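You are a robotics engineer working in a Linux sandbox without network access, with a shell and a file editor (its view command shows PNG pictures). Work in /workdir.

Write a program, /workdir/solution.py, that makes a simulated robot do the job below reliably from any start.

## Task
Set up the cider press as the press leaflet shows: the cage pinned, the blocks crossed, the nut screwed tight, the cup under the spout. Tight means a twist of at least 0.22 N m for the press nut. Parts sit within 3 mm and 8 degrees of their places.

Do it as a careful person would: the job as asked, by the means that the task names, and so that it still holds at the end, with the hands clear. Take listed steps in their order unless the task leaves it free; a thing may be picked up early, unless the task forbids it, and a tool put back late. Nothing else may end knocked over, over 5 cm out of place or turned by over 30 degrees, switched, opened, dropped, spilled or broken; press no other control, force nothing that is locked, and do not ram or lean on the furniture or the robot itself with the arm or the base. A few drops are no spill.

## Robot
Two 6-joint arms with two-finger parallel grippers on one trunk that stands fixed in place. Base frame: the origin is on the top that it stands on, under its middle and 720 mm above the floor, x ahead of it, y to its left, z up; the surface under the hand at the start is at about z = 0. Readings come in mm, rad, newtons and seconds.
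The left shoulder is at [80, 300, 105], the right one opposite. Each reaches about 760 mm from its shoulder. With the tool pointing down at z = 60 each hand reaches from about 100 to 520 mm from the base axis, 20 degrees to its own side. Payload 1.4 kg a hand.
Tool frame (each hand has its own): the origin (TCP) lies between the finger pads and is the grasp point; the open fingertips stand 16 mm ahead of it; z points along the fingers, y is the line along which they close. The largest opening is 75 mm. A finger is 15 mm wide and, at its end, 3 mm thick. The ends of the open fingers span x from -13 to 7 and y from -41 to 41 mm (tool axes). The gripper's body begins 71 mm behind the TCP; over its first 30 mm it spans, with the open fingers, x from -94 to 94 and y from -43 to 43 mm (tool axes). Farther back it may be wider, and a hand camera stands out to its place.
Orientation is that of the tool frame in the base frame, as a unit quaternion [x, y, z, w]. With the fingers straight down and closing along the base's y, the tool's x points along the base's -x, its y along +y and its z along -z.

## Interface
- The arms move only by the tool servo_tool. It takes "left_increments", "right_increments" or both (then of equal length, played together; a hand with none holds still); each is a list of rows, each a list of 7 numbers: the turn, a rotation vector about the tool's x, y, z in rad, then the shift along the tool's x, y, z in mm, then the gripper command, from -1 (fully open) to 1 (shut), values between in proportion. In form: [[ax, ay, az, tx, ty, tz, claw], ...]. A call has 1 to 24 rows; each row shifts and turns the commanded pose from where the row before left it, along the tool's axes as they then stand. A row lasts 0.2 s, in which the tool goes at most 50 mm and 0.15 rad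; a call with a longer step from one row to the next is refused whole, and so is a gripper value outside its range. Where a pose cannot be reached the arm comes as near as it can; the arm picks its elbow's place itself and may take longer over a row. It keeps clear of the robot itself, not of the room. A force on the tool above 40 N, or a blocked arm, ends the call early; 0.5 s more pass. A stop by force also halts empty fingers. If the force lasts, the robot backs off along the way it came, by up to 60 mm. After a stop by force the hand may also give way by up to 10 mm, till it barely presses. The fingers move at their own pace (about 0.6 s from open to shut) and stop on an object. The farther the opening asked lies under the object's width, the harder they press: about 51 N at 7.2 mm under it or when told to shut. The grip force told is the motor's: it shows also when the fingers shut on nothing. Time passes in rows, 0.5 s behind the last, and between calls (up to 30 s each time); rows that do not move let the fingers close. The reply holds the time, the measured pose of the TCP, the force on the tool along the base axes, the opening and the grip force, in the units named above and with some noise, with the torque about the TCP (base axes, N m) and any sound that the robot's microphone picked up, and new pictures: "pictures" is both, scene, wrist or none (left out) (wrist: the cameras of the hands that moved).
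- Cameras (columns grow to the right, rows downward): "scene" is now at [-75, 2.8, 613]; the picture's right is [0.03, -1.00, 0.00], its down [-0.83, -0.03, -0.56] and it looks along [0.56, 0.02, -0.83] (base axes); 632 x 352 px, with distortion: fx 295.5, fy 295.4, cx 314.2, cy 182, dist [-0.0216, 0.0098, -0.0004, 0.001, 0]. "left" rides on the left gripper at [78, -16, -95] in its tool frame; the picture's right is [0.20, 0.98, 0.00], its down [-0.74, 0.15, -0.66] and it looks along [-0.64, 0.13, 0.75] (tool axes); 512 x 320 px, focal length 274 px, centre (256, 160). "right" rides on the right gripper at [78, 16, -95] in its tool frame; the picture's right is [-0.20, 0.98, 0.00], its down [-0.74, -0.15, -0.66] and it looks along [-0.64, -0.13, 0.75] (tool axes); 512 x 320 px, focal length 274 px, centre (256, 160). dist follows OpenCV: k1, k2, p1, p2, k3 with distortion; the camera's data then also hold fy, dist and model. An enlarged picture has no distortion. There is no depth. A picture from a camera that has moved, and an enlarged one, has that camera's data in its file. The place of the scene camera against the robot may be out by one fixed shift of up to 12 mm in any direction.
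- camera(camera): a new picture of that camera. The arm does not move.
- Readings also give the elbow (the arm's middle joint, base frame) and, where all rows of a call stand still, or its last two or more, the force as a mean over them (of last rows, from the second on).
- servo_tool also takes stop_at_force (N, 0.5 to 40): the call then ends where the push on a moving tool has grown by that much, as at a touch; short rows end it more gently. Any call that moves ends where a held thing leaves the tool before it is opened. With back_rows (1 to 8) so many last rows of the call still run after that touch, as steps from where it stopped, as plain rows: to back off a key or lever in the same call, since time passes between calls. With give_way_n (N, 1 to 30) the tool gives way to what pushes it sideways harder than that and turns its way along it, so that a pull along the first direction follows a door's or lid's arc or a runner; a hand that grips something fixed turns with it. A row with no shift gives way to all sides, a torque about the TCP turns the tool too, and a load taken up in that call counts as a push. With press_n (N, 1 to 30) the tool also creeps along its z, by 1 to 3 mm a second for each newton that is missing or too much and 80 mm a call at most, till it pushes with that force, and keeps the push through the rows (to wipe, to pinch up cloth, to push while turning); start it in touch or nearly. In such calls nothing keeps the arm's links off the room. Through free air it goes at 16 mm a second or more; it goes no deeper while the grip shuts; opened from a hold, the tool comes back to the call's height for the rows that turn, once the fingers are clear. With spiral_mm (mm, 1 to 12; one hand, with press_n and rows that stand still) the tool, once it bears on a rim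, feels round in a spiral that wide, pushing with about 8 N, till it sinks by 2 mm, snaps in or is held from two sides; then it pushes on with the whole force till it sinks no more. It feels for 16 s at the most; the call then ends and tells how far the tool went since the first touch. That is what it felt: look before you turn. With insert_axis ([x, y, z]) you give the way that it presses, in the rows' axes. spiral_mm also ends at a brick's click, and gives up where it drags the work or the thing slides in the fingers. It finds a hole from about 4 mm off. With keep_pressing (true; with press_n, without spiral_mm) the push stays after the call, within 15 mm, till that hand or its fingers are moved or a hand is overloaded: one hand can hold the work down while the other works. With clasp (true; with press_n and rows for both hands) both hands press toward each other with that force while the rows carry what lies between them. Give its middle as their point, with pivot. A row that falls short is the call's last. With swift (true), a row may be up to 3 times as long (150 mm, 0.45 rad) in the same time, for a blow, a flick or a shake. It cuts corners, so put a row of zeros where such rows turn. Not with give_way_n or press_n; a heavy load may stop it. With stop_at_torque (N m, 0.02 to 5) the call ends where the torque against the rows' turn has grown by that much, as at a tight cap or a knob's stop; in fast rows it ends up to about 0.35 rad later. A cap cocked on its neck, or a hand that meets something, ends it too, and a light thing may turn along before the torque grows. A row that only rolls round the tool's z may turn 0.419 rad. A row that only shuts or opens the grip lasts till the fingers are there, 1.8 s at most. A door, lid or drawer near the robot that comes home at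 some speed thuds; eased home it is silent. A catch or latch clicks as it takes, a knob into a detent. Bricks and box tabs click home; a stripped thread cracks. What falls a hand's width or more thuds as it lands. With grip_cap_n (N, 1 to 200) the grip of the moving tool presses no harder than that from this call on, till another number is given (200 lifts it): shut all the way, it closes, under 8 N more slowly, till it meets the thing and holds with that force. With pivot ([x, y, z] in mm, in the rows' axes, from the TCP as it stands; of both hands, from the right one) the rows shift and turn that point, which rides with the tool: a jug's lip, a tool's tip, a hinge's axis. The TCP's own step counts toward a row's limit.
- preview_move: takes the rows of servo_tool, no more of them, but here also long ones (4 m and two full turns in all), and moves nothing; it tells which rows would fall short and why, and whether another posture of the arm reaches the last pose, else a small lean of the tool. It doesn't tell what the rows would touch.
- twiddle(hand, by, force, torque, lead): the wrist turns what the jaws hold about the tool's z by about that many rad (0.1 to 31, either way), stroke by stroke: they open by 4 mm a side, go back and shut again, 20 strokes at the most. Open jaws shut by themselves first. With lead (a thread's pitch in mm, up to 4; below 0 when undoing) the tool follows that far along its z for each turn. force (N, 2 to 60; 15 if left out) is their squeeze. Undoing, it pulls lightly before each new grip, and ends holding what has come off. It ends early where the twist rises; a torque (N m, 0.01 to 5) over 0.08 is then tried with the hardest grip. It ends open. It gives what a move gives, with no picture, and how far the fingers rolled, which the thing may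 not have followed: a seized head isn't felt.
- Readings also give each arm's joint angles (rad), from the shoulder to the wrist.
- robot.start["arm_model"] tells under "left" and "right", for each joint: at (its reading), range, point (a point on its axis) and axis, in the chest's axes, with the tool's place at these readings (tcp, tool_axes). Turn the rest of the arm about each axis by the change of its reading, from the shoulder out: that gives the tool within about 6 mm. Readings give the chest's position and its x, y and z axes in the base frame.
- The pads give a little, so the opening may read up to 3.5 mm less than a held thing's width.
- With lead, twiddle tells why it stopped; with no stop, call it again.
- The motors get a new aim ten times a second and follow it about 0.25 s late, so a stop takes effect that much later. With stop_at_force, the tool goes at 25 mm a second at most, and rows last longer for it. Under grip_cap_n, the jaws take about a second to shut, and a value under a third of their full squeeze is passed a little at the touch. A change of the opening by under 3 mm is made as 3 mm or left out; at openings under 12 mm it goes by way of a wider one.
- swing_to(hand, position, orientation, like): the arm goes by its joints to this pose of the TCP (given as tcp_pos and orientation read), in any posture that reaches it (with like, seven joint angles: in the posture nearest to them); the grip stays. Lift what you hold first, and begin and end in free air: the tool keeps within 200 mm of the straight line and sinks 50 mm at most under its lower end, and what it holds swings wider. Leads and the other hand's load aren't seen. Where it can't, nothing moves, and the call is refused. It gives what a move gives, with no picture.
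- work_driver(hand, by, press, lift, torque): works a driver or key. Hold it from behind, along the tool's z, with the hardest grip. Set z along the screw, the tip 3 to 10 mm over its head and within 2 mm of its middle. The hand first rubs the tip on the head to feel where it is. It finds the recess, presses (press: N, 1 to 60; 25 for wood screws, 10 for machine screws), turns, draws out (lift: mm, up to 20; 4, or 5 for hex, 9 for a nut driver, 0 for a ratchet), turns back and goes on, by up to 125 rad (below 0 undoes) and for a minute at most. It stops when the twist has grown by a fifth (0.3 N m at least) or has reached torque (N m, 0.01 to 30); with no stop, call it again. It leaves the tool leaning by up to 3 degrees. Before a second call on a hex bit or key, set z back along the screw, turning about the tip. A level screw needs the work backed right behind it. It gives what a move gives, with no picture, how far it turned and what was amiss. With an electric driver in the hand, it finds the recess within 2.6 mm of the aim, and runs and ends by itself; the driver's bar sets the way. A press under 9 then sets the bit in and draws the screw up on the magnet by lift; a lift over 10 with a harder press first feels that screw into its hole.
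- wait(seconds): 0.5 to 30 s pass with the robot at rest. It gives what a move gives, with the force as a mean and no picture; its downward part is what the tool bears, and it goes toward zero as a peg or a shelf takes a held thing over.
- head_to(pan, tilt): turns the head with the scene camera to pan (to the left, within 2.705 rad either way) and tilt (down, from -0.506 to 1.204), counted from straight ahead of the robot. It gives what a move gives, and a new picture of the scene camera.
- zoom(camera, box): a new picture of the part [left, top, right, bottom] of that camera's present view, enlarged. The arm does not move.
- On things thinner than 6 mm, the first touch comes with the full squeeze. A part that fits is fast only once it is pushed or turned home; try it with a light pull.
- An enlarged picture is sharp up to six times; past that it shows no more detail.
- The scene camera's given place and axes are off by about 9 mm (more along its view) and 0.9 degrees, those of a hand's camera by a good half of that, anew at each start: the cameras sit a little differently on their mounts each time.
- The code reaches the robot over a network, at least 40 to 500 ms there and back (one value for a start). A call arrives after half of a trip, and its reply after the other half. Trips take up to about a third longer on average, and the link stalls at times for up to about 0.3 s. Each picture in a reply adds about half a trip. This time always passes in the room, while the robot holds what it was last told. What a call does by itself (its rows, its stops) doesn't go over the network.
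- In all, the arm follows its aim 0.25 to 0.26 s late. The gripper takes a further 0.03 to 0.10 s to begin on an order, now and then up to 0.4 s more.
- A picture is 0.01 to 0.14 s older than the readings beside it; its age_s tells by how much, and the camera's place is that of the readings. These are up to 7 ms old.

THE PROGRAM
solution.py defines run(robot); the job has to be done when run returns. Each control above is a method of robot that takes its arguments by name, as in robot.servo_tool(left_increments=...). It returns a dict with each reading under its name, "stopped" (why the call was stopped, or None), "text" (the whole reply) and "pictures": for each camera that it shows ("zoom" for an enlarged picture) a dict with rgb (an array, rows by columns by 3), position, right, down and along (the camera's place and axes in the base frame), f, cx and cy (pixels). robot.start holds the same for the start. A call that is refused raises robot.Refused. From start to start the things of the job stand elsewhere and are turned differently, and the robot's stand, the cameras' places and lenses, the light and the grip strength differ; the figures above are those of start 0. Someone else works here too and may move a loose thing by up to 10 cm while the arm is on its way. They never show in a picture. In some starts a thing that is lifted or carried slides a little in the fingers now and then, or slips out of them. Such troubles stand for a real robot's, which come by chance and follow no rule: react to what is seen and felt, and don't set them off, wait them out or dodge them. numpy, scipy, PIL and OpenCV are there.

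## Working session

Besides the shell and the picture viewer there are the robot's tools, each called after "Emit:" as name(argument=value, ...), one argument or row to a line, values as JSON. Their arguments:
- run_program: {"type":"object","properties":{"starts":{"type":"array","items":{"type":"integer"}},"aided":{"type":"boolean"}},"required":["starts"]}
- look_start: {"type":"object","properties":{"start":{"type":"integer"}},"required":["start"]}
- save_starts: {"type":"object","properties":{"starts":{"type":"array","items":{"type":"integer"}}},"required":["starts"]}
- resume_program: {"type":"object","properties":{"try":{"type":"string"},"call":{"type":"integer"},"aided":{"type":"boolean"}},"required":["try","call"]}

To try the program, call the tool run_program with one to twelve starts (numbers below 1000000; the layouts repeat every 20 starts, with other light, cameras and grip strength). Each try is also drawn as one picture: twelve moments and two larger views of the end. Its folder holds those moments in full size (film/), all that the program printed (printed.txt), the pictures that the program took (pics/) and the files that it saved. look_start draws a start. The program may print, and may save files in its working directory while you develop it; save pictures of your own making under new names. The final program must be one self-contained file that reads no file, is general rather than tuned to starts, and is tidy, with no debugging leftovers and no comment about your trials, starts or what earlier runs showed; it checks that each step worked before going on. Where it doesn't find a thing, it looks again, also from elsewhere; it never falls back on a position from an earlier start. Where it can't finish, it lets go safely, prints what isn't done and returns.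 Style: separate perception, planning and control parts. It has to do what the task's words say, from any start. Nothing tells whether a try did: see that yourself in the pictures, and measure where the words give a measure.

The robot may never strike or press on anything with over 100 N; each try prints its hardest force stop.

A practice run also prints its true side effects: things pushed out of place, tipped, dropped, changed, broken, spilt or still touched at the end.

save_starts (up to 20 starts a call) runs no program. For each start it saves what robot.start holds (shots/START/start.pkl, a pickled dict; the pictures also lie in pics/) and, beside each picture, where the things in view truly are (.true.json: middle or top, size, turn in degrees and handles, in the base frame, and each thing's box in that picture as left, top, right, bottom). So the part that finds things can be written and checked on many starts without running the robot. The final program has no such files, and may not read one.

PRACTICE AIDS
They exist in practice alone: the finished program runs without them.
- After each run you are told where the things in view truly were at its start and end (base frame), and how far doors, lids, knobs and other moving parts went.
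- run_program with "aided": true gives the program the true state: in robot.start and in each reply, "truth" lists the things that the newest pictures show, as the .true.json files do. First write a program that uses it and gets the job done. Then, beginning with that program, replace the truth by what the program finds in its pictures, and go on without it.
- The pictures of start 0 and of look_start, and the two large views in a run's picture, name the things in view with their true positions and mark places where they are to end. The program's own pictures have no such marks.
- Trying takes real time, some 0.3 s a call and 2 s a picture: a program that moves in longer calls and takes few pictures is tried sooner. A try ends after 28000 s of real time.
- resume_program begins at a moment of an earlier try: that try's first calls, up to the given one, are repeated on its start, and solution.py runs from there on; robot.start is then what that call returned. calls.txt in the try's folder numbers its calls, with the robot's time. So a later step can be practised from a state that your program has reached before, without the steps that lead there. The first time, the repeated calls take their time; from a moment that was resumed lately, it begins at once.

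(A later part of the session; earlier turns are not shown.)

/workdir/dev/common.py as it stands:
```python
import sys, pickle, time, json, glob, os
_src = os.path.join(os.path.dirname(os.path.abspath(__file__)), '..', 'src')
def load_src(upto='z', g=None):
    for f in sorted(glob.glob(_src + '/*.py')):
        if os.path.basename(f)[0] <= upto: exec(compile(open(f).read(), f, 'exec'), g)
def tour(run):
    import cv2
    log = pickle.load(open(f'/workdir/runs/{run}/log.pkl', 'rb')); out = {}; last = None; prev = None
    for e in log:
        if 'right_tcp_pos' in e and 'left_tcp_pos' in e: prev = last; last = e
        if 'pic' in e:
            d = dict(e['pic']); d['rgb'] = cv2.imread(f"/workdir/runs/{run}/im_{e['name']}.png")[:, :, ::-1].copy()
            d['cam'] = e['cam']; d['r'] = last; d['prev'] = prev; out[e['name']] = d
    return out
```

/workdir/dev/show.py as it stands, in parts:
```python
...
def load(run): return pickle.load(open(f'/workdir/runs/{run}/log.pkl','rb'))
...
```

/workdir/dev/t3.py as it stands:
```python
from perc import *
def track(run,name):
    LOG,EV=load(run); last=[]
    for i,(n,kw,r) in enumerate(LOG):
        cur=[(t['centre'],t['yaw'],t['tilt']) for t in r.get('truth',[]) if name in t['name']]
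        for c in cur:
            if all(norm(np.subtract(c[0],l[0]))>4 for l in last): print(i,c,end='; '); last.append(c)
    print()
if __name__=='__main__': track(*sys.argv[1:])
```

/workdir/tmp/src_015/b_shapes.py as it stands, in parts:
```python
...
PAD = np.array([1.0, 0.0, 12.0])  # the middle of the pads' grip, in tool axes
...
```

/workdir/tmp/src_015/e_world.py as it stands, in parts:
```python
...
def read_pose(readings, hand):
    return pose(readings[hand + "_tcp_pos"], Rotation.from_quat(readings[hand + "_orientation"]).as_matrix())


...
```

```bash
cd /workdir && cat dev/creep.py; cat /tmp/t3.py; cat dev/placed.py; cat src/h_control.py
```

```text
"""creep.py RUNS: how the stack moves while the nut is screwed"""
from show import *
steps=leaflet_steps()
for run in sys.argv[1:]:
    LOG,EV=load(run); press=None; seen={}; hist=[]
    for i,(n,kw,r) in enumerate(LOG):
        for t in r.get('truth',[]):
            if t['name']=='cider press': press=pose(np.array(t['centre'])*[1,1,0],rz(np.radians(t['yaw']+90)))@pose([12,0,0])
        for k,s in enumerate(steps):
            c=apply(s.place,CENTRE[s.kind.name]); t=press is not None and true_of(r.get('truth',[]),s.kind.name,apply(press,c))
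            if t and norm(apply(inv(press),t['centre'])-c)<12: seen[k]=apply(inv(press),t['centre'])-c
        hist.append(dict(seen))
    sc=[e['call'] for e in EV if e['tag']=='>screw']; st=[e['call'] for e in EV if e['tag']=='>stroke']
    if not st: continue
    end=[e['call'] for e in EV if e['tag']=='<stroke'][-1]
    tz=[round(c[2][('left' if 'left_increments' in c[1] else 'right')+'_wrist_torque'][2],2) for c in LOG[st[-1]+7:end-3] if c[0]=='servo_tool']
    out=['%d:%s>%s>%s'%(k,v(hist[sc[0]][k][:2]),v(hist[st[-1]][k][:2]),v(hist[-1][k][:2])) for k in range(12) if k in hist[sc[0]] and (norm((hist[-1][k]-hist[sc[0]][k])[:2])>1.2 or norm(hist[-1][k][:2])>2.4)]
    print(run[:3]+run[9:],'n',len(tz),'max',max(tz,default=0),' '.join(out))
import sys; sys.path.insert(0,'/workdir/dev')
from show import *
for run in sys.argv[1:]:
    LOG,EV=load(run); st=[e['call'] for e in EV if e['tag']=='>stroke'][-1]; end=[e['call'] for e in EV if e['tag']=='<stroke'][-1]; last={}; print(run)
    for i in range(st+1,end+3):
        n,kw,r=LOG[i]; ch=[]
        ts=[t for t in r.get('truth',[]) if abs(t['centre'][0]-292)<110 and abs(t['centre'][1]+140)<100]
        for t in ts:
            key=(t['name'].split()[-1],round((t['centre'][0]-292)/30),round((t['centre'][1]-ts[-1]['centre'][1])/30),round(t['centre'][2]/20)); val=np.r_[t['centre'],t['yaw'],t['tilt']]
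            key=(t['name'].split()[-1],round((t['centre'][0]-292)/30),round((t['centre'][1]+155)/31),round(t['centre'][2]/20))
            if key in last and abs(val-last[key]).max()>0: ch.append('%s%d%d%s'%(key[0][:4],key[1],key[2],v(val-last[key]).replace(' ',',').replace('-0','0')))
            last[key]=val
        if n=='servo_tool':
            h='left' if 'left_increments' in kw else 'right'
            print(' ',i,h[0],'n%d'%len(kw[h+'_increments']),'%.2f'%r[h+'_wrist_torque'][2],v(r[h+'_ft_force']),'S'*bool(r.get('stopped')),' '.join(ch))
        elif ch: print(' ',i,n,' '.join(ch))
"""placed.py RUNS..: for each step the estimate and the truth against the nominal place, after letting go and at the end; later true moves"""
from show import *
steps=leaflet_steps(); rows={}
for run in sys.argv[1:]:
    LOG,EV=load(run); press=None; seen={}; hist=[]
    for i,(n,kw,r) in enumerate(LOG):
        for t in r.get('truth',[]):
            if t['name']=='cider press': press=pose(np.array(t['centre'])*[1,1,0],rz(np.radians(t['yaw']+90)))@pose([12,0,0])
        for k,s in enumerate(steps):
            c=apply(s.place,CENTRE[s.kind.name]); t=press is not None and true_of(r.get('truth',[]),s.kind.name,apply(press,c))
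            if t and norm(apply(inv(press),t['centre'])-c)<12: seen[k]=apply(inv(press),t['centre'])-c
        hist.append(dict(seen))
    ops=[e for e in EV if e['tag']=='op']; done={}
    def est(k,call):
        e=[e for e in ops if e['call']<=call][-1]; P=[x[1] for x in e['after'] if x[0]=='press'][0]; s=steps[k]; c=apply(s.place,CENTRE[s.kind.name])
        return min((apply(inv(P)@x[1],CENTRE[x[0]])-c for x in e['after'] if x[0]==s.kind.name),key=norm)
    for e in EV:
        if e['tag']=='<do':
            for k,s in enumerate(steps):
                if s.name==e['label'] and k not in done and e['call']<len(hist) and k in hist[e['call']]: done[k]=e['call']
    for k,c in done.items():
        moves=[i for i in range(c+1,len(hist)) if k in hist[i] and norm((hist[i][k]-hist[i-1][k])[:2])>0.5 and norm((hist[i][k]-hist[c][k])[:2])>1.5][:2]
        rows.setdefault(k,[]).append((run[-3:].lstrip('rt'),est(k,c),hist[c][k],est(k,len(LOG)),hist[-1][k],moves))
for k in sorted(rows):
    R=rows[k]; D=np.array([r[1]-r[2] for r in R]); E=np.array([r[3]-r[4] for r in R])
    print('%-26s'%steps[k].name[4:],'true mean',v(np.mean([r[2] for r in R],0),1),'est-true',v(D.mean(0),1),'sd',v(D.std(0),1),'end',v(E.mean(0),1),v(E.std(0),1))
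    print('     ',' '.join('%s:%s>%s%s'%(r[0],v(r[2][:2],0),v(r[4][:2],0),r[5] or '') for r in R))


# ======================================================================================
# Control: moving the arms and the fingers
# ======================================================================================

FAST, CARRY, TURNING, STEADY, SLOW, CREEP = 44.0, 32.0, 26.0, 12.0, 5.0, 1.8  # mm a row; 330 mm count as one rad
MOST_ROWS = 24
TOUCH, CUP_SQUEEZE, FULL_SQUEEZE = 18.0, 18.0, 200.0  # N
MOST_STRAIN = 13.0  # mm; friction alone holds the tool back by less
PAD_CORNERS = PAD + np.array([[20, 0, 0], [-20, 0, 0], [0, 25, 0], [0, -25, 0]])


def row_time(A, B, pace):
    twist = twist_between(A, B)
    return max(norm(twist[:3]), 330 * norm(twist[3:])) / pace


def paced(start, legs):
    """Poses a row apart, through legs (pose, pace), starting and ending gently. Also gives the legs left over."""
    poses, times = [start], [0.0]
    while legs and times[-1] < MOST_ROWS - 6:
        T, pace = legs[0]
        time, left = row_time(poses[-1], T, pace), MOST_ROWS - 4 - times[-1]
        poses.append(T if time <= left else moved(poses[-1], twist_between(poses[-1], T) * left / time))
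        times.append(times[-1] + min(time, left) + 1e-9)
        legs = legs[1:] if time <= left else legs
    ramp = min(2.5, times[-1] / 2)
    middles = np.arange(math.ceil(times[-1] + ramp + 0.2)) + 0.5
    speeds = np.minimum(np.minimum(middles, middles[::-1]), max(ramp, 0.5))
    at = np.interp(np.cumsum(speeds) / speeds.sum() * times[-1], times, np.arange(len(times))).clip(max=len(times) - 1 - 1e-9)
    return [moved(poses[int(a)], twist_between(poses[int(a)], poses[int(a) + 1]) * (a % 1)) for a in at], legs


class Arms:
    def __init__(self, robot, world):
        self.robot, self.world, self.readings = robot, world, robot.start
        self.claw = {hand: -1.0 for hand in SIDE}
        self.load = {hand: None for hand in SIDE}
        self.width = {hand: 0.0 for hand in SIDE}
        self.borne = {hand: (0.0, PAD) for hand in SIDE}  # the weight that the command allows for, and where it hangs
        self.aim = dict(world.read)  # where the tool would be if nothing had held it back since it went through free air
        self.short = False  # the last call ended at a row that the arm could not reach

    def play(self, hand, poses, bear=True, **options):
        """Sends the arm from the first pose through the others, one a row. Tells whether it was stopped."""
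        thing, first = self.load[hand], braced(hand, poses[0], *self.borne[hand])
        middle = apply(self.world.filter.value[thing], thing.shape.centre) if thing else PAD
        self.borne[hand] = (thing.kind.weight if thing and bear else 0.0, middle)
        self.aim[hand] = self.aim[hand] @ inv(poses[0]) @ poses[-1]
        poses = [first] + [braced(hand, T, *self.borne[hand]) for T in poses[1:]]
        twists = [twist_between(A, B) for A, B in zip(poses, poses[1:])]
        rows = [[*map(float, twist[3:]), *map(float, twist[:3]), self.claw[hand]] for twist in twists]
        try:
            self.readings = self.robot.servo_tool(**{hand + "_increments": rows}, **options)
        except self.robot.Refused as refusal:
            raise Trouble(f"a move was refused ({refusal})")
        self.world.take(self.readings)
        width, stopped, self.short = self.width[hand], self.readings["stopped"] or "", "out of reach" in self.readings["text"]
        if stopped or self.short:
            self.aim[hand] = self.world.read[hand]
        if thing and ("left the tool" in stopped or self.world.gap[hand] < max(width - 7, width / 2)):
            self.unload(hand)
            thing.fallen = True
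            raise Trouble(f"the {thing.kind.name} slipped out of the fingers")
        return bool(stopped)

    def follow(self, hand, legs, **options):
        """Moves the tool through legs (pose as the arm reads it, pace). Tells whether it was stopped."""
        poses = [self.world.read[hand]]
        while legs:
            start = poses[-1]
            poses, legs = paced(start, legs)
            if self.play(hand, [start] + poses, **options):
                return True
            if self.short:
                break
        return False

    def travel(self, hand, route):
        top, world = CARRY if self.load[hand] else FAST, self.world
        legs = [(forward(hand, world.joints_to_read(hand, forward(hand, q)).clip(JOINT_LOW + 0.04, JOINT_HIGH - 0.04)),
                 np.clip(top * room, STEADY, top)) for q, room in route]
        stopped = self.follow(hand, legs)
        self.aim[hand] = world.read[hand]
        if stopped or (legs and norm((world.read[hand] - legs[-1][0])[:3, 3]) > 30):
            raise Trouble("the arm was stopped on its way")

    def strain(self, hand):
        """How far the tool is held back, sideways or downward."""
        return norm(np.minimum((self.aim[hand] - self.world.read[hand])[:3, 3], [np.inf, np.inf, 0]))

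    def relax(self, hand):
        """Takes back what the arm presses against something."""
        if self.strain(hand) > MOST_STRAIN / 2:
            self.play(hand, [self.aim[hand]] + paced(self.aim[hand], [(self.world.read[hand], STEADY)])[0])
            self.aim[hand] = self.world.read[hand]

    def glide(self, hand, poses, pace=STEADY, **options):
        """Moves the tool straight through true poses. Tells whether it was stopped."""
        return self.follow(hand, [(self.world.pose_to_read(hand, T), pace) for T in poses], **options)

    def offsets(self, hand, T):
        """How the corners of the load, or else of the pads, are shifted from where this tool pose has them."""
        thing = self.load[hand]
        points = apply(self.world.filter.value[thing], thing.shape.hull) if thing else PAD_CORNERS
        return apply(self.world.tool(hand), points) - apply(T, points)

    def miss(self, hand, T, height=0.5):
        """The usual size of those shifts; height counts by the given share."""
        return math.sqrt(((self.offsets(hand, T) * [1, 1, height]) ** 2).sum(1).mean())

    def above(self, hand, T):
        return self.offsets(hand, T)[:, 2].mean()

    def settle(self, hand, T, within, most=9.0):
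        """The joints are soft, so what is left of a move is made up for; in all by `most`, in case something is in
        the way. Tells whether the tool has about got there."""
        for n in range(4):
            tool = self.world.tool(hand)
            better = moved(tool, twist_between(tool, T) * (0.75 if n else 1.0))
            most -= math.sqrt((self.offsets(hand, better).clip([-np.inf, -np.inf, 0]) ** 2).sum(1).mean())
            if self.miss(hand, T) <= within + 0.15 * n or most < 0 or self.strain(hand) > MOST_STRAIN:
                break
            self.glide(hand, [better], SLOW)
        return self.miss(hand, T) < within + 2

    def twist(self, hand):
        """The twist that the hand reads against turning clockwise, about the upright through its pads."""
        lever = self.world.read[hand][:3, :3] @ PAD / 1000
        return (self.readings[hand + "_wrist_torque"] - np.cross(lever, self.readings[hand + "_ft_force"]))[2]

    def set_gap(self, hand, gap):
        self.claw[hand] = float(np.clip(1 - gap / 37.5, -1, 1))

    def move_fingers(self, hand, gap, **options):
        self.set_gap(hand, gap)
        self.play(hand, [self.world.read[hand]] * 2, **options)

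    def shut(self, hand, grip, squeeze):
        """Shuts the fingers. Tells whether they stop as far apart as the grip has it."""
        self.move_fingers(hand, 0, grip_cap_n=squeeze)
        return -5 < self.world.gap[hand] - grip.width < 3.5

    def take_load(self, hand, thing, grip):
        self.world.attach(thing, hand, grip.tool)
        self.load[hand], self.width[hand] = thing, grip.width

    def grip(self, hand):
        """How the hand holds its load now."""
        return Grip(inv(self.world.filter.value[self.load[hand]]), self.width[hand])

    def unload(self, hand):
        self.world.detach(self.load[hand])
        self.load[hand] = None

    def hand_over(self, hand):
        """Lets the ground take over the load's weight."""
        if self.borne[hand][0]:
            self.play(hand, [self.world.read[hand]] * 3, bear=False)

    def release(self, hand, gap):
        self.hand_over(hand)
        self.unload(hand)
        self.move_fingers(hand, gap)
```

```bash
cd /workdir && cat src/j_job.py
```

```text
# ======================================================================================
# The job
# ======================================================================================

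MOST_TRIES, MOST_TROUBLES, MOST_NUT_MOVES = 7, 16, 24


class Job:
    def __init__(self, robot):
        self.world = World(robot.start)
        self.watcher, self.planner, self.arms = Watcher(robot, self.world), Planner(self.world), Arms(robot, self.world)
        self.skills = Skills(self.world, self.watcher, self.planner, self.arms)
        self.steps, self.tight = leaflet_steps(), False

    # ---- finding things

    def begin(self):
        """Finds the things with the head; then each hand's camera looks at them, which ties the arms to the head."""
        world, watcher = self.world, self.watcher
        for hand in SIDE:
            watcher.calibrate(Picture(self.arms.readings["pictures"][hand], hand))
        self.skills.unfold()
        watcher.aim_head()
        watcher.survey()
        for hand in SIDE:
            own = [world.centre(t) for t in world.of_kind(*PARTS) if (world.centre(t)[1] > 0) == (hand == "left")]
            views = [(np.median(own, axis=0), 370)] if own else []
            for point, distance in views + [(world.centre(press), 330) for press in world.of_kind(PRESS)]:
                picture = self.skills.look_from(hand, point, distance)
                if picture:
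                    watcher.calibrate(picture)
                    watcher.observe(picture, most=10)
        self.look_round(PRESS, *PARTS)

    def look_round(self, *kinds):
        """While things of these kinds are missing, the hands look wherever the head does not see."""
        watcher, tried = self.watcher, []
        while set(kinds) & set(watcher.missing()) and len(tried) < 12:
            spots = np.array([p for p in watcher.unseen if all(norm(p - other) > 90 for other in tried)])
            if not len(spots):
                return
            point = spots[(np.linalg.norm(spots[:, None] - spots, axis=-1) < 110).sum(1).argmax()]
            tried.append(point)
            if picture := self.skills.look_from("left" if point[1] > 0 else "right", point):
                watcher.observe(picture)
                watcher.search(picture, (point[:2] - 150, point[:2] + 150))

    def look_for(self, kind):
        """Looks for things of a kind on the table, and also on the press if one has fallen."""
        self.skills.park()
        self.watcher.survey()
        for press in self.world.of_kind(PRESS) if kind in self.watcher.fallen and kind in self.watcher.missing() else ():
            self.watcher.search_fall(self.world.centre(press))
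        self.look_round(kind)

    def look_again(self, kind):
        """Looks for the things of a kind, doubting those that did not show very well, and at each loose one from near by."""
        for thing in self.loose(kind):
            thing.doubted = thing.evidence < SURE_FIND
        self.look_for(kind)
        for thing in self.loose(kind):
            centre = self.world.centre(thing)
            if picture := self.skills.look_from("left" if centre[1] > 0 else "right", centre, 280):
                self.watcher.observe(picture, [thing])

    def review(self):
        """With the arms out of the way, looks closely at the press and at all that is in place."""
        world, press = self.world, self.press()
        self.skills.park()
        if cup := self.occupant(self.steps[-1]):
            world.loosen(cup, 2.0)
            self.watcher.zoom_on(world.centre(cup) + [20, 0, 0], 60, [press, cup])
        self.watcher.zoom_on(apply(world.pose(press), [-30, 0, 110]), 130, [press, *filter(None, map(self.occupant, self.steps))])
        for step in self.steps:
            thing = self.occupant(step)
            if thing and not thing.seated and step.kind not in (PIN, NUT):
                off, lean = abs(self.height(thing) - step.place[2, 3]), tilt(world.pose(thing))
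                if off < 2.8 and lean < 0.05 or (step.kind is CUP and off < 6 and lean < 0.1):
                    world.seat(thing, press, step.place[2, 3])

    # ---- what is where

    def press(self):
        if not self.world.of_kind(PRESS):
            raise Trouble("the press is not found")
        return self.world.of_kind(PRESS)[0]

    def height(self, thing):
        return (inv(self.world.pose(self.press())) @ self.world.pose(thing))[2, 3]

    def goal(self, step):
        """A part's place. The second half and the pins go by the eyes that are there."""
        world, T = self.world, self.world.pose(self.press()) @ step.place
        if step.kind is HIGH_HALF and (low := self.occupant(self.steps[0])):
            return pose([*(0.7 * world.pose(low) + 0.3 * T)[:2, 3], T[2, 3]], rz(heading(world.pose(low)) + np.pi))
        if step.kind is PIN and all(halves := self.halves()):
            eyes = [apply(world.pose(half), [side * step.place[0, 3], 0, 56]) for half, side in zip(halves, (1, -1))]
            return pose([*(0.35 * eyes[0] + 0.65 * eyes[1])[:2], T[2, 3]], T[:3, :3])
        return T

    def occupant(self, step):
        """The thing that is at a step's place, well or badly; None if there is none."""
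        goal = self.world.pose(self.press()) @ step.place
        for thing in self.world.of_kind(step.kind):
            sideways, upward, angle = step.misfit(self.world.pose(thing), goal)
            if not (thing.lost or thing.hand) and sideways < 16 and -14 < upward < 32 and angle < 0.6:
                return thing

    def halves(self):
        return [self.occupant(step) for step in self.steps if step.kind in HALVES]

    def loose(self, kind):
        placed = [self.occupant(step) for step in self.steps if step.kind is kind]
        return [thing for thing in self.world.of_kind(kind) if not thing.lost and thing not in placed]

    def in_place(self, step):
        """Tells whether a step is done. A part that has just been put down is held to closer limits than the task's."""
        thing = self.occupant(step)
        if not thing or step.kind is NUT:
            return bool(thing) and self.tight and abs(self.height(thing) - NUT_SEAT) < 3
        sideways, upward, angle = step.misfit(self.world.pose(thing), self.goal(step))
        share = 0.95 if step.kind in GUIDED or self.covers(step) else np.clip(0.45 + 0.15 * step.tries, 0.8 * step.passed, 0.95)
        fits = sideways < (5 if step.kind in GUIDED else 3 * share) and abs(upward) < 3 + 2 * step.passed and angle < 0.14 * share
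        step.passed |= fits
        return fits

    def covers(self, step):
        """The steps whose parts lie on top of this one's, the highest first."""
        return [other for other in reversed(self.steps) if other.lies_on(step) and self.occupant(other)]

    def locked(self, step):
        """The pins hold the cage, and the nut holds the stack."""
        holders = [s for s in self.steps if s.kind is (PIN if step.kind in HALVES else NUT if step.kind in STACKED else None)]
        return bool(holders) and all(map(self.occupant, holders))

    def next_step(self):
        """The first step that is not done. A part that lies about right is left so once its tries are spent."""
        for step in self.steps:
            if not (self.in_place(step) or self.locked(step) or (step.tries == MOST_TRIES and self.occupant(step))):
                return step

    def way(self, step):
        """The shifts by which a part comes to its place. A lid has to pass both the spindle and the cage."""
        goal, aside = self.goal(step), np.zeros(3)
        if step.kind is LID and all(halves := self.halves()):
            aside[:2] = 0.5 * np.mean([(self.world.pose(half) - goal)[:2, 3] for half in halves], axis=0)
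        return step.way @ goal[:3, :3].T + aside

    def landmarks(self, step):
        """The press, and the parts that a step's part has to fit between."""
        kinds = HALVES + (LID,) if step.kind is LID else HALVES if step.kind in HALVES + (PIN,) else ()
        return [self.press(), *filter(None, (self.occupant(s) for s in self.steps if s.kind in kinds and s is not step))]

    def site(self, step, thing, way=None, turned=None):
        return Site(self.planner, thing, lambda: self.goal(step), self.way(step) if way is None else way, RELEASE_ROOM,
                    turned or step.spins, self.landmarks(step))

    # ---- doing a step

    def plan(self, step):
        """The best way to bring a part to a step's place. One that lies on the press comes first."""
        world, planner, there = self.world, self.planner, self.occupant(step)
        picks = [planner.pick_site(there, self.way(step))] if there else map(planner.pick_site, self.loose(step.kind))
        axis, plans = world.pose(self.press())[:2, 3], [planner.bringing(pick, self.site(step, pick.thing)) for pick in picks]
        return min(filter(None, plans), default=None,
                   key=lambda plan: plan.cost - 10 * (norm(world.centre(plan.thing)[:2] - axis) < 105))

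    def pull_near(self, kind):
        for thing in self.loose(kind) if kind in (PLATE, WASHER) else ():
            if how := self.planner.drag(thing):
                self.skills.drag(thing, *how)

    def dare_more(self, _):
        self.planner.least_room = SCANT_ROOM

    def make_room(self):
        """Parts that lie so near the press that it would bar the hand once it is built up are moved away first."""
        world, planner, press = self.world, self.planner, self.world.pose(self.press())
        for kind, step in {step.kind: step for step in self.steps[2:]}.items():
            ahead = [s.kind.shape.solids.at(press @ s.place) for s in self.steps[:self.steps.index(step)]]
            for thing in self.loose(kind):
                if norm((world.centre(thing) - press[:3, 3])[:2]) < 290 and not planner.taking(planner.pick_site(thing, ahead=ahead), 3.5):
                    if plan := planner.transfer(planner.pick_site(thing), self.site(step, thing), ahead):
                        self.skills.take(plan)
                        self.skills.put(planner.spot_site(thing, plan.spot, RELEASE_ROOM), surely=False)

    def bring(self, step):
        """Takes a part, anew from a spot on the table if no one grip will do, and puts it in its place."""
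        skills = self.skills
        for _ in range(5):
            self.planner.least_room = USUAL_ROOM
            plan = self.plan(step)
            for remedy in (self.look_again, self.pull_near, self.dare_more, self.pull_near):
                if not plan:
                    remedy(step.kind)
                    plan = self.plan(step)
            if not plan:
                raise Trouble(f"no {step.kind.name} is found within reach")
            skills.take(plan)
            if plan.spot is None:
                return skills.put(self.site(step, plan.thing))
            skills.put(self.planner.spot_site(plan.thing, plan.spot, RELEASE_ROOM), surely=False)
            if tilt(plan.spot) > 0.1:
                plan.thing.fallen = True
                self.recover()
        raise Trouble(f"no grip on the {step.kind.name} suits its place")

    def take_up(self, thing, way):
        plan = self.planner.taking(self.planner.pick_site(thing, way))
        if not plan:
            raise Trouble(f"the fingers cannot get at the {thing.kind.name}")
        self.skills.take(plan)

    def adjust(self, step, thing):
        """Lifts a part a little and puts it right."""
        self.take_up(thing, [3 * UP])
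        return self.skills.put(self.site(step, thing, [3 * UP], [step.nearest_spin(self.world.pose(thing), self.goal(step))]))

    def screw(self, step, nut):
        """Runs the nut down till about a turn is left, and does the rest in a grip, which does not push the press."""
        def turns_left():
            return (min(self.height(nut), THREAD_START - PITCH * nut.turns) - NUT_SEAT) / PITCH

        self.watcher.find_turn(nut, [self.watcher.scene_picture(self.world.centre(nut), 65)])
        for _ in range(MOST_NUT_MOVES):
            if turns_left() > 1.5:
                self.skills.stir(nut, 2 * np.pi * min(turns_left() - 0.85, 3.0), self.landmarks(step))
            elif self.skills.stroke(nut, self.landmarks(step)):
                self.tight = True
                return
        raise Trouble("the nut does not seat")

    def do(self, step):
        thing = self.occupant(step)
        sideways, upward, angle = step.misfit(self.world.pose(thing), self.goal(step)) if thing else (np.inf,) * 3
        if step.kind is NUT and thing and (thing.turns or (sideways < 3 and upward < 3 and angle < 0.12)):
            return self.screw(step, thing)
        for other in self.covers(step):
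            if cover := self.occupant(other):
                other.passed = False
                self.take_up(cover, self.way(other))
                self.skills.set_down(cover)
        near = sideways < 8 and abs(upward) < 3 and step.kind not in (PIN, NUT)
        if not (self.adjust(step, thing) if near else self.bring(step)):
            raise Trouble(f"{step.name} does not show in its place")

    def recover(self):
        """Gets the hands free and clear, and looks at everything anew."""
        world, skills, watcher = self.world, self.skills, self.watcher
        for hand in SIDE:
            skills.withdraw(hand)
            if self.arms.load[hand]:
                skills.set_down(self.arms.load[hand])
        skills.park()
        world.jolt(1.0, 0.02)
        for thing in [thing for thing in world.things if thing.fallen]:
            world.things.remove(thing)
            watcher.fallen.add(thing.kind)
            watcher.search_fall(world.centre(thing))
        watcher.survey()

    def advance(self):
        """Does the first step that is not done. Tells whether there is more to do."""
        if not self.world.of_kind(PRESS):
            self.look_for(PRESS)
        self.review()
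        step = self.next_step()
        if not step or step.tries == MOST_TRIES:
            return False
        if step is self.steps[0]:
            self.make_room()
        unsure = any(thing.evidence < GOOD_FIND for thing in self.loose(step.kind))
        if step.tries in ((1, 3, 5) if unsure else (2, 4)) and not self.occupant(step):
            self.look_again(step.kind)
        step.tries, step.passed = step.tries + 1, False
        self.do(step)
        return True

    def leave(self):
        """Lets go of whatever is still held, as low as the hand gets, and takes the hands clear."""
        for hand in SIDE:
            if self.arms.load[hand]:
                thing = self.arms.load[hand]
                drop = apply(self.world.pose(thing), thing.shape.hull)[:, 2].min()
                self.arms.glide(hand, [shifted(self.world.tool(hand), -drop * UP)], SLOW, stop_at_force=8)
                self.arms.release(hand, self.arms.width[hand] + PICK_ROOM)
                self.skills.withdraw(hand)
        self.skills.park()

    def report(self):
        found = self.world.of_kind(PRESS)
        left = [step.name for step in self.steps if not (found and self.in_place(step))]
        print("Not done: " + ", ".join(left) + "." if left else "The press is set up.")

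    def run(self):
        action, troubles = self.begin, 0
        while action and troubles < MOST_TROUBLES:
            try:
                action = None if action() is False else self.advance
            except Trouble as trouble:
                print(f"Trouble: {trouble}.")
                action, troubles = self.recover, troubles + 1
        try:
            self.leave()
        except Trouble as trouble:
            print(f"Trouble: {trouble}.")
        self.report()


def run(robot):
    Job(robot).run()
```

```bash
cd /workdir && export OMP_NUM_THREADS=1 OPENBLAS_NUM_THREADS=1 && cd dev && python3 creep.py $(ls ../runs | grep -E '^01[45]_') 2>&1 | cut -c1-220; python3 /tmp/t3.py 015_start67 | cut -c1-200
```

```text
01441 n 8 max 0.61 
01445 n 5 max 0.55 
01446 n 18 max 0.58 4:(-1 -0)>(0 1)>(2 2) 6:(1 -1)>(0 -1)>(-2 -1) 8:(-1 0)>(-2 0)>(-2 1) 9:(1 1)>(0 0)>(0 -1) 10:(1 1)>(1 0)>(0 -1) 11:(1 0)>(0 0)>(-1 -1)
01447 n 16 max 0.47 4:(1 -0)>(1 -1)>(0 -1) 7:(0 0)>(-1 0)>(-2 0)
01449 n 7 max 0.63 
01450 n 15 max 0.55 
01453 n 19 max 0.36 10:(1 0)>(1 0)>(0 -1)
01456 n 16 max 0.59 6:(0 -1)>(-1 -1)>(-2 -1) 9:(0 -1)>(0 -2)>(-1 -2) 10:(1 0)>(0 -1)>(0 -1) 11:(0 0)>(-1 -1)>(-1 -1)
01458 n 11 max 0.61 
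01460 n 17 max 0.58 
0151 n 13 max 0.64 
0152 n 15 max 0.49 3:(-0 2)>(-0 3)>(-0 3) 11:(0 -1)>(0 -1)>(1 0)
01528 n 16 max 0.45 
0153 n 17 max 0.43 2:(-1 -2)>(-1 -2)>(-2 -2)
0154 n 18 max 0.41 8:(0 -1)>(0 -1)>(-1 0)
01543 n 11 max 0.58 
01556 n 16 max 0.49 
01563 n 17 max 0.4 9:(0 0)>(0 0)>(1 1)
01567 n 14 max 0.34 4:(1 -1)>(1 -1)>(3 -0) 10:(1 1)>(1 1)>(0 0)
01568 n 15 max 0.54 7:(1 1)>(1 1)>(0 0)
01575 n 9 max 0.61 
01579 n 15 max 0.58 
015_start67
  636 l n16 0.04 (2 -2 2)  
  637 r n16 -0.03 (-1 0 -1)  
  639 r n6 -0.01 (-1 0 -1)  
  641 r n8 0.01 (4 0 4)  
  642 r n1 -0.04 (-0 -0 -0)  
  643 r n22 0.19 (2 -1 -3)  nut00(0,0,0,-84,0)
  644 r n9 -0.08 (-0 2 1) S nut00(0,0,0,-12,0)
  645 r n4 0.29 (0 -3 -0)  nut00(0,0,0,-1,0)
  646 r n4 0.33 (1 -3 0)  nut00(0,0,0,-1,0)
  647 r n4 0.33 (2 -3 -0)  lid10(0,1,0,0,0) wash00(0,0,0,1,0) nut00(0,0,0,-1,0)
  648 r n4 0.34 (2 -3 0)  
  649 r n4 0.32 (2 0 1)  nut00(0,0,0,-1,0)
  650 r n4 0.34 (2 -3 -0)  lid10(1,0,0,0,0) plat00(-1,-1,0,0,0)
  651 r n4 0.34 (2 -4 -0)  bloc01(0,0,0,1,0) wash00(-1,0,0,0,0) nut00(0,0,0,-1,0)
  652 r n4 0.15 (2 -1 0)  bloc10(0,0,0,1,0)
  653 r n4 0.24 (2 -6 -0)  
  654 r n4 0.08 (1 -0 0)  
  655 r n4 0.32 (2 -3 -0)  half01(0,0,0,1,0) pin30(0,0,0,0,-1) lid10(1,0,0,0,0)
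  656 r n1 0.04 (0 -1 -2)  
  657 r n10 0.02 (1 -2 -1)  
  660 r n11 -0.06 (0 0 1)  
```

```bash
cd /workdir/dev && export OMP_NUM_THREADS=1 OPENBLAS_NUM_THREADS=1 && python3 /tmp/t3.py 014_start46 014_start56 014_start47 015_start63 015_start4 | cut -c1-170 | awk '/start/{print;next} /nut|n4 |lid|bloc|plat/{print}'
```

```text
014_start46
  630 l n1 0.07 (2 -3 3)  bloc12(0,1,0,0,0) bloc03(0,0,0,1,0)
  631 l n23 -0.22 (-1 5 1) S bloc12(1,0,0,0,0)
  632 l n4 0.27 (0 -3 2)  bloc12(-1,-1,0,0,0)
  633 l n4 0.38 (-2 4 0)  lid12(1,0,0,0,0) bloc12(0,1,0,0,0) nut02(0,0,0,-1,0)
  634 l n4 0.48 (-2 1 0)  
  635 l n4 0.46 (-1 -3 1)  plat02(-1,-1,0,0,0) nut02(0,0,0,-1,0)
  636 l n4 0.55 (-1 -3 2)  bloc-12(0,-1,0,0,0) bloc03(-1,0,0,0,0) nut02(0,0,0,-1,0)
  637 l n4 0.58 (-1 -3 2)  nut02(0,0,0,-1,0)
  638 l n4 0.44 (1 -6 5)  bloc12(0,0,0,1,0) bloc-12(0,0,0,1,0) wash02(0,0,0,1,0)
  639 l n4 0.54 (-0 -2 2)  bloc03(0,0,0,-360,0) wash02(0,-1,0,0,0) nut02(0,0,0,-1,0)
  640 l n4 0.53 (2 -8 2)  lid12(1,0,0,0,0) plat02(0,0,0,1,0) nut02(0,0,0,-1,0)
  641 l n4 0.57 (-1 -1 1)  
  642 l n4 0.47 (-2 1 1)  lid12(0,1,0,0,0) nut02(0,0,0,-1,0)
  643 l n4 0.49 (-1 -2 2)  half03(1,0,0,0,0)
  644 l n4 0.46 (-1 0 -1)  wash02(-1,0,0,0,0)
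  645 l n4 0.46 (-0 -1 -0)  pin32(0,0,0,0,1) pin-32(0,0,0,0,-1) bloc03(-1,0,0,0,0) nut02(0,0,0,-1,0)
  646 l n1 0.09 (1 -2 0)  pin-32(0,0,0,0,1) bloc01(0,0,0,1,0)
014_start56
  791 r n4 0.18 (1 -0 1)  
  792 r n4 0.36 (1 -3 1)  nut02(0,0,0,-1,0)
  793 r n4 0.42 (2 -3 1)  bloc-12(-1,0,0,0,0)
  794 r n4 0.51 (2 -2 2)  nut02(0,0,0,-1,0)
  795 r n4 0.59 (3 -2 0)  bloc-12(0,0,0,1,0) bloc03(-1,0,0,0,0) plat02(0,0,0,1,0) nut02(0,0,0,-1,0)
  796 r n4 0.50 (2 -1 0)  
  797 r n4 0.39 (2 -1 -0)  nut02(0,0,0,-1,0)
  798 r n4 0.03 (-3 -3 1)  bloc-12(0,0,0,-1,0)
  799 r n4 0.28 (1 -1 0)  
  800 r n4 0.27 (1 -2 0)  
  801 r n4 0.34 (2 -3 -0)  
  802 r n4 0.46 (2 -1 -0)  nut02(0,0,0,-1,0)
  803 r n4 0.48 (3 -1 -1)  bloc-12(0,0,0,1,0) nut02(0,0,0,-1,0)
  804 r n4 0.43 (2 -1 0)  bloc-12(0,0,0,-1,0)
014_start47
  678 r n1 -0.08 (-0 0 0)  lid10(-1,0,0,0,0) wash00(0,0,0,1,0)
  679 r n13 -0.12 (-0 0 -0) S wash00(0,0,0,-1,0) nut00(0,0,0,-1,0)
  680 r n4 0.17 (1 -1 0)  
  681 r n4 0.31 (0 -2 0)  
  682 r n4 0.31 (0 -2 1)  nut00(0,0,0,-2,0)
  683 r n4 0.36 (0 -2 -0)  bloc-10(0,1,0,0,0)
  684 r n4 0.33 (0 -2 1)  nut00(0,0,0,-1,0)
  685 r n4 0.37 (-0 -2 0)  nut00(0,0,0,-1,0)
  686 r n4 0.38 (1 -2 0)  nut00(0,0,0,-1,0)
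  687 r n4 0.39 (2 -1 -0)  bloc-10(0,0,0,-1,0) nut00(0,0,0,-1,0)
  688 r n4 0.25 (1 -2 -1)  
  689 r n4 0.20 (2 -1 1)  
  690 r n4 0.08 (0 -2 0)  
  691 r n4 0.09 (0 0 -1)  bloc0-1(-1,0,0,0,0)
  692 r n4 0.35 (2 -2 0)  
  693 r n4 0.47 (0 -3 0)  nut00(0,0,0,-1,0)
015_start63
  685 r n1 -0.01 (0 2 2)  nut00(0,0,0,-1,0)
  686 r n22 0.00 (2 3 3) S half01(0,-1,0,0,0) bloc-10(1,0,0,0,0) nut00(0,0,0,-78,0)
  687 r n4 0.20 (1 -2 1)  nut00(0,0,0,-1,0)
  688 r n4 0.29 (1 -6 1)  nut00(0,0,0,-1,0)
  689 r n4 0.20 (1 -3 0)  nut00(0,0,0,-2,0)
  690 r n4 0.16 (-0 -2 -0)  nut00(0,0,0,-2,0)
  691 r n4 0.24 (2 -3 0)  nut00(0,0,0,-1,0)
  692 r n4 0.37 (2 -5 1)  bloc10(0,0,0,-1,0) bloc-10(0,1,0,0,0) wash00(0,0,0,-1,0) nut00(0,0,0,-2,0)
  693 r n4 0.39 (2 -3 1)  nut00(0,0,0,-1,0)
  694 r n4 0.27 (1 -3 -0)  bloc-10(0,0,0,-1,0) nut00(0,0,0,-1,0)
  695 r n4 0.34 (1 -3 -0)  nut00(0,0,0,-2,0)
  696 r n4 0.39 (2 -4 -0)  plat00(0,0,0,-1,0) nut00(0,0,0,-1,0)
  697 r n4 0.40 (2 -3 -0)  
  698 r n4 0.33 (4 -3 -1)  
  699 r n4 0.20 (1 -3 0)  
  700 r n4 0.11 (2 -1 0)  nut00(0,0,0,-1,0)
015_start4
  811 r n22 -0.10 (0 1 1) S lid10(0,0,1,0,0) bloc10(0,0,0,1,0) bloc01(0,0,0,1,0) nut00(0,0,0,-68,0)
  812 r n4 0.26 (2 -2 0)  bloc10(0,0,0,-1,0) bloc01(0,0,0,-1,0)
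  813 r n4 0.26 (1 -4 0)  bloc10(0,0,0,1,0) bloc01(0,0,0,1,0) nut00(0,0,0,-2,0)
  814 r n4 0.30 (1 -3 1)  lid10(0,0,-1,0,0) nut00(0,0,0,-2,0)
  815 r n4 0.27 (0 -3 0)  lid-10(0,0,-1,0,0) nut00(0,0,0,-1,0)
  816 r n4 0.22 (-0 -2 0)  bloc10(0,1,0,0,0) nut00(0,0,0,-2,0)
  817 r n4 0.41 (0 -4 0)  nut00(0,0,0,-1,0)
  818 r n4 0.31 (1 -3 1)  nut00(0,0,0,-1,0)
  819 r n4 0.22 (1 -3 0)  nut00(0,0,0,-1,0)
  820 r n4 0.23 (0 -3 -0)  bloc10(-1,0,0,0,0) nut00(0,0,0,-1,0)
  821 r n4 0.22 (1 -2 1)  pin-30(0,0,0,0,1)
  822 r n4 0.11 (1 0 2)  
  823 r n4 0.10 (-0 -2 0)  bloc01(-1,0,0,0,0) nut00(0,0,0,-1,0)
  824 r n4 0.08 (-1 -2 0)  
  825 r n4 0.03 (-1 -2 0)  
```

```bash
cd /workdir && ls runs/015_start67 | head -20; cat runs/015_start67/printed.txt | tail -20 | cut -c1-300; cat dev/show.py | head -60
```

```text
calls.txt
film
film.png
log.pkl
pics
printed.txt
solution.py
Trouble: the high-eyed half is not where it was.
Trouble: the washer slipped out of the fingers.
The press is set up.
"""show.py RUN [from to]: lists the calls and events of a recorded try"""
import sys; sys.path.insert(0,'/workdir/dev')
from common import *
load_src('z', globals())
from dims import KINDS as TK
np.set_printoptions(precision=1, suppress=True, linewidth=170)
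TRUE={'low-eyed cage half':LOW_HALF,'high-eyed cage half':HIGH_HALF,'locking pin':PIN,'half-moon lid':LID,'pressing block':BLOCK,'thrust plate':PLATE,'thrust washer':WASHER,'tasting cup':CUP,'press nut':NUT,'cider press':PRESS}
CENTRE={k.name:np.array(TK[n][1],float) for n,k in TRUE.items() if n in TK}
CENTRE.update({'press':np.array([-12.0,0,104.5]),'nut':np.array([0,0,13.]),'cup':np.array([0,0,19.]),'pin':np.array([0,0,35.]),'washer':np.array([0,0,5.]),'plate':np.array([0,0,6.]),'block':np.array([0,0,11.])})
BY={k.name:k for k in KINDS}; NAME={k.name:n for n,k in TRUE.items()}
def true_of(truth,kind,c):
    ts=[t for t in truth if t['name']==NAME.get(kind)]
    return min(ts,key=lambda t:norm(np.array(t['centre'])-c),default=None)
def load(run): return pickle.load(open(f'/workdir/runs/{run}/log.pkl','rb'))
def v(x,d=0): return '('+' '.join('%.*f'%(d,a) for a in x)+')'
def line(i,c):
    name,kw,r=c; s='%3d'%i+(' '+name[:6] if name!='servo_tool' else '')
    for h in SIDE:
        if h+'_increments' in kw and 'refused' not in r:
            R=np.array(kw[h+'_increments']); s+=' t%.0f %s n%d d%.1f %s F%s g%.1f'%(r['clock'],h[0],len(R),norm(R[:,3:6].sum(0)),v(r[h+'_tcp_pos'],1),v(r[h+'_ft_force']),r[h+'_finger_gap'])
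            if os.environ.get('TQ'): s+=' M%s a%.3f'%(v(r[h+'_wrist_torque'],2),heading(read_pose(r,h)))
    s+=''.join(' %s=%s'%(k[:9],x) for k,x in kw.items() if 'incr' not in k and k not in('box','camera'))
    if r.get('stopped'): s+=' STOP '+r['stopped'][:90]
    if 'refused' in r: s+=' REFUSED '+r['refused']
    if r.get('text'): s+=' '.join(l for l in r['text'].split('\n') if 'sound' in l or 'heard' in l)[:100]
    return s
def seen(e,r):
    out=[]
    if e['op']=='observe' and len(e['args'])>1 and len(e['args'][1])<8:
        for f in e['args'][1]:
            if f['thing'] is None: continue
            n,T,h,lost=e['after'][f['thing']][:4]; c=apply(T,CENTRE[n]); tr=true_of(r.get('truth',[]),n,c)
            out.append('%s%s%s%s %s'%(n[:4],'*'*bool(h),'' if f in e['result'] else '?','L'*bool(lost),v(c-tr['centre'],1)+(' t%.0f/%d'%(np.degrees(tilt(T)),tr['tilt']) if tr['tilt'] or tilt(T)>0.03 else '') if tr else '@'+v(c)))
    return ' '.join(out)
if __name__=='__main__':
    LOG,EV=load(sys.argv[1]); a,b=(int(x) for x in sys.argv[2:4]) if len(sys.argv)>3 else (0,-1)
    for i,c in enumerate(LOG):
        es=[e for e in EV if e['call']==i]
        if a<=i<=b: print(line(i,c),' '.join(seen(e,c[2]) for e in es if e['tag']=='op'))
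        for e in es:
            if (e['tag'][0]=='!' and not any(o['tag'][0]=='!' for o in es[:es.index(e)]) or e['tag'][0]=='>' and (b>0 or e['tag'] not in('>let_go','>withdraw','>land','>review'))) and (b<0 or a<=i<=b):
                print(('\n' if e['tag']=='>do' and b<0 else ' ')+'%d%s'%(i,e['tag']),e.get('label','').replace('the ','') if e['tag']!='>lower' else '',end='' if b<0 else '\n')
    print()
```

```bash
cd /workdir/dev && export OMP_NUM_THREADS=1 OPENBLAS_NUM_THREADS=1 && cat > nutend.py <<'EOF'
"""nutend.py RUNS: the nut's true yaw against the press through the last stroke, with the twist read"""
from show import *
for run in sys.argv[1:]:
    LOG,EV=load(run); st=[e['call'] for e in EV if e['tag']=='>stroke']
    if not st: continue
    end=[e['call'] for e in EV if e['tag']=='<stroke'][-1]; py=None; ny=None; nz=None; out=[]
    for i,(n,kw,r) in enumerate(LOG):
        for t in r.get('truth',[]):
            if t['name']=='cider press': py=t['yaw']
            if t['name']=='press nut': ny=t['yaw']; nz=t['centre'][2]
        if st[-1]+5<=i<=end and n=='servo_tool':
            h='left' if 'left_increments' in kw else 'right'; R=np.array(kw[h+'_increments'])
            if R[-1,6]>0.9 and len(R)>1:
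                T=read_pose(r,h); lever=T[:3,:3]@PAD/1000; tw=(np.array(r[h+'_wrist_torque'])-np.cross(lever,r[h+'_ft_force']))[2]
                out.append('%d:%d%s'%((ny-py+180)%360-180,round(100*tw),'S'*bool(r.get('stopped'))))
    print(run[:3]+run[9:],h[0],len(st),'end',(ny-py+180)%360-180,nz,' '.join(out))
EOF
python3 nutend.py $(ls ../runs | grep -E '^01[345]_') 2>&1 | cut -c1-200
```

```text
01344 r 5 end 80.0 199.0 97:20 83:8S 83:41 81:38 80:37 80:23 80:41 80:19 80:15
01351 r 5 end 103.0 199.0 112:-1S 112:28 110:36 109:41 107:38 107:34 106:23 106:12 106:36 106:31 106:5 105:23 105:21 104:41 103:39
01355 l 6 end 79.0 199.0 79:-6S 79:40 79:90
01357 r 6 end 79.0 199.0 89:-18S 88:32 87:52 85:52 84:41 83:38 82:50 80:44 80:24 80:23 79:35 79:14 79:14 79:22 79:32
01359 r 7 end 82.0 199.0 86:-36S 86:10 85:39 85:33 85:42 84:38 84:27 84:31 84:14 84:25 83:46 83:46 82:67
01441 r 6 end -102.0 199.0 -95:-5S -96:21 -97:35 -98:35 -99:35 -101:47 -102:63
01445 l 6 end 79.0 199.0 80:-5S 79:63
01446 l 6 end 81.0 199.0 89:-26S 89:29 88:36 88:48 87:49 86:58 85:61 85:48 84:56 83:58 83:58 82:47 82:51 82:46 81:47
01447 r 6 end 78.0 199.0 85:-12S 85:18 85:32 83:32 83:37 82:34 81:38 80:39 79:40 79:26 79:21 79:9 79:9 79:36 78:49
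01449 l 6 end 59.0 199.0 64:-15S 64:27 63:42 61:31 59:67
01450 r 6 end 77.0 199.0 82:-17S 81:24 81:27 81:30 81:42 81:28 81:27 80:4 80:23 80:31 80:46 79:41 79:45 78:51 77:56
01453 r 5 end 88.0 199.0 95:-4S 95:5 94:27 92:38 91:26 91:22 90:22 90:25 90:18 90:20 90:10 90:0 90:15 89:28 88:28
01456 r 6 end 93.0 199.0 99:-24S 99:19 98:38 98:44 97:53 96:61 96:51 95:40 95:4 95:29 95:28 95:36 94:47 93:49 93:44
01458 l 6 end 71.0 199.0 74:-16S 74:22 73:42 73:54 71:65
01460 r 5 end -67.0 199.0 -54:-12S -54:20 -55:40 -57:47 -59:34 -60:34 -61:45 -63:62 -64:39 -64:39 -65:39 -66:39 -67:36 -67:23 -67:25
0151 r 6 end 95.0 199.0 107:-12S 107:22 106:36 104:28 102:37 101:31 99:43 98:36 96:43 95:67
0152 r 6 end 77.0 199.0 84:-1S 83:38 83:32 82:40 80:50 80:49 79:46 79:35 78:38 78:29 78:15 78:19 78:25 78:32 77:42
01528 r 5 end 77.0 199.0 95:19 83:-2S 83:35 82:44 81:37 80:41 79:46 78:47 78:34 78:24 77:35 77:12 77:12 77:15
0153 r 6 end 77.0 199.0 91:-6S 91:21 90:23 88:34 87:30 85:20 83:35 82:34 81:41 80:38 80:39 79:44 78:38 78:39 77:18
0154 r 5 end 89.0 199.0 101:-11S 101:28 99:29 97:33 96:30 94:24 93:45 92:34 91:24 90:25 90:23 90:11 89:12 89:10 89:5
01543 r 5 end 86.0 199.0 108:15 97:-8S 96:16 94:25 93:19 91:28 90:33 88:35 86:63
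01556 r 5 end 93.0 199.0 102:-12S 102:27 101:32 100:35 98:40 98:40 97:44 95:36 94:51 93:42 93:27 93:19 93:16 93:17 93:20
01563 r 6 end 75.0 199.0 90:-2S 89:22 88:34 86:22 84:18 83:26 81:41 80:41 79:30 77:36 76:42 76:42 76:34 76:22 75:11
01567 r 5 end 77.0 199.0 94:20 82:-9S 81:31 80:35 79:35 79:36 78:32 78:36 77:36 77:15 77:28 77:8 77:34
01568 r 6 end 77.0 199.0 84:-5S 84:22 83:30 82:39 80:45 79:41 78:50 78:45 78:49 78:28 78:25 78:28 78:25 77:32 77:56
01575 r 5 end 89.0 199.0 98:5S 97:22 95:28 94:24 92:19 91:28 89:66
01579 r 6 end 79.0 199.0 85:-26S 84:25 84:40 84:46 83:49 82:48 82:50 82:28 82:27 82:49 81:22 81:43 81:49 80:55 79:61
```

```bash
cd /workdir && sed -n '640,660p' runs/015_start67/calls.txt | cut -c1-160; head -3 runs/015_start67/calls.txt | cut -c1-200; cd dev; export OMP_NUM_THREADS=1; TQ=1 python3 show.py 015_start67 641 646 | cut -c1-200; cat rec.py | head -50
```

```text
640 812.6 s camera
641 814.8 s servo_tool
642 816.4 s servo_tool
643 825.0 s servo_tool
644 827.4 s servo_tool
645 828.7 s servo_tool
646 830.1 s servo_tool
647 831.5 s servo_tool
648 832.9 s servo_tool
649 834.3 s servo_tool
650 835.7 s servo_tool
651 837.1 s servo_tool
652 838.5 s servo_tool
653 839.8 s servo_tool
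654 841.2 s servo_tool
655 842.6 s servo_tool
656 843.6 s servo_tool
657 846.2 s servo_tool
658 846.2 s camera
659 846.4 s zoom
660 849.7 s servo_tool
1 1.8 s servo_tool
2 4.4 s servo_tool
3 6.2 s servo_tool
641 t815 r n8 d24.3 (288.5 -159.8 217.2) F(4 0 4) g46.7 M(-0.06 0.10 0.01) a-1.642 stop_at_f=18.0 
642 t816 r n1 d0.0 (289.6 -159.6 216.7) F(-0 -0 -0) g31.4 M(0.08 -0.24 -0.04) a-1.639 grip_cap_=46.0 
643 t825 r n22 d15.5 (282.2 -145.9 219.7) F(2 -1 -3) g31.4 M(-0.11 -0.11 0.19) a3.070 stop_at_t=0.25 
644 t827 r n9 d5.5 (282.8 -144.3 217.7) F(-0 2 1) g31.4 M(-0.04 0.06 -0.08) a2.837 stop_at_t=0.25 STOP stopped in row 5 (right hand): the torque grew by the amount asked; the commanded pose is  
645 t829 r n4 d0.4 (282.6 -143.6 217.0) F(0 -3 -0) g31.4 M(0.23 0.01 0.29) a2.826 
646 t830 r n4 d0.4 (282.8 -143.5 216.7) F(1 -3 0) g31.4 M(0.24 0.12 0.33) a2.805 

# ---- practice add-on: watchdog + recorder
import signal, pickle, time, traceback
LOG = []; EVENTS = []; STATE = {'calls': 0, 'job': None, 'depth': 0}
class Recorder:
    def __init__(self, robot):
        self.robot, self.start, self.Refused = robot, robot.start, robot.Refused
        LOG.append(('start', {}, self.strip(robot.start)))
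    def strip(self, r):
        e = {k: v for k, v in r.items() if k not in ('pictures', 'text')}
        e['pictures'] = {c: {k: v for k, v in p.items() if k != 'rgb'} for c, p in r.get('pictures', {}).items()}
        if r.get('stopped') or any(w in r.get('text', '') for w in ('sound', 'heard', 'microphone')): e['text'] = r.get('text')
        return e
    def __getattr__(self, name):
        def call(**kw):
            STATE['calls'] += 1
            try: r = getattr(self.robot, name)(**kw)
            except self.Refused as e:
                LOG.append((name, kw, {'refused': str(e)})); raise
            LOG.append((name, kw, self.strip(r))); return r
        return call
def snapshot():
    w = STATE['job'].world
    return [(t.kind.name, w.pose(t), t.hand, t.lost, t.fitted, t.turns, t.fallen) for t in w.things]
def note(tag, **data):
    EVENTS.append(dict(tag=tag, call=STATE['calls'], **data))
def label_of(a):
    out = []
    for x in a:
        x = getattr(x, 'thing', x)
        out.append(x if isinstance(x, str) else str(getattr(x, 'name', None) or getattr(getattr(x, 'kind', None), 'name', '')))
    return ' '.join(filter(None, out))
def traced(cls, name):
    inner = getattr(cls, name)
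    def outer(self, *a, **k):
        t = time.process_time(); label = label_of(a)
        if a and isinstance(a[0], Transfer): label += ' %s %.1f%s' % (a[0].hand, a[0].cost, ' via' * (a[0].spot is not None))
        note('>' + name, label=label)
        try: return inner(self, *a, **k)
        except Trouble as e: note('!' + name, label=str(e)); raise
        finally: note('<' + name, label=label, cpu=time.process_time() - t)
    setattr(cls, name, outer)
def pack(x):
    w = STATE['job'].world
    if isinstance(x, Thing): return {'thing': w.things.index(x) if x in w.things else None}
    if isinstance(x, Picture): return {'picture': x.camera}
    return type(x)(map(pack, x)) if isinstance(x, (list, tuple)) else x
def logged(cls, name):
    inner = getattr(cls, name)
    def outer(self, *a, **k):
        top = not STATE['depth'] and STATE['job']
```

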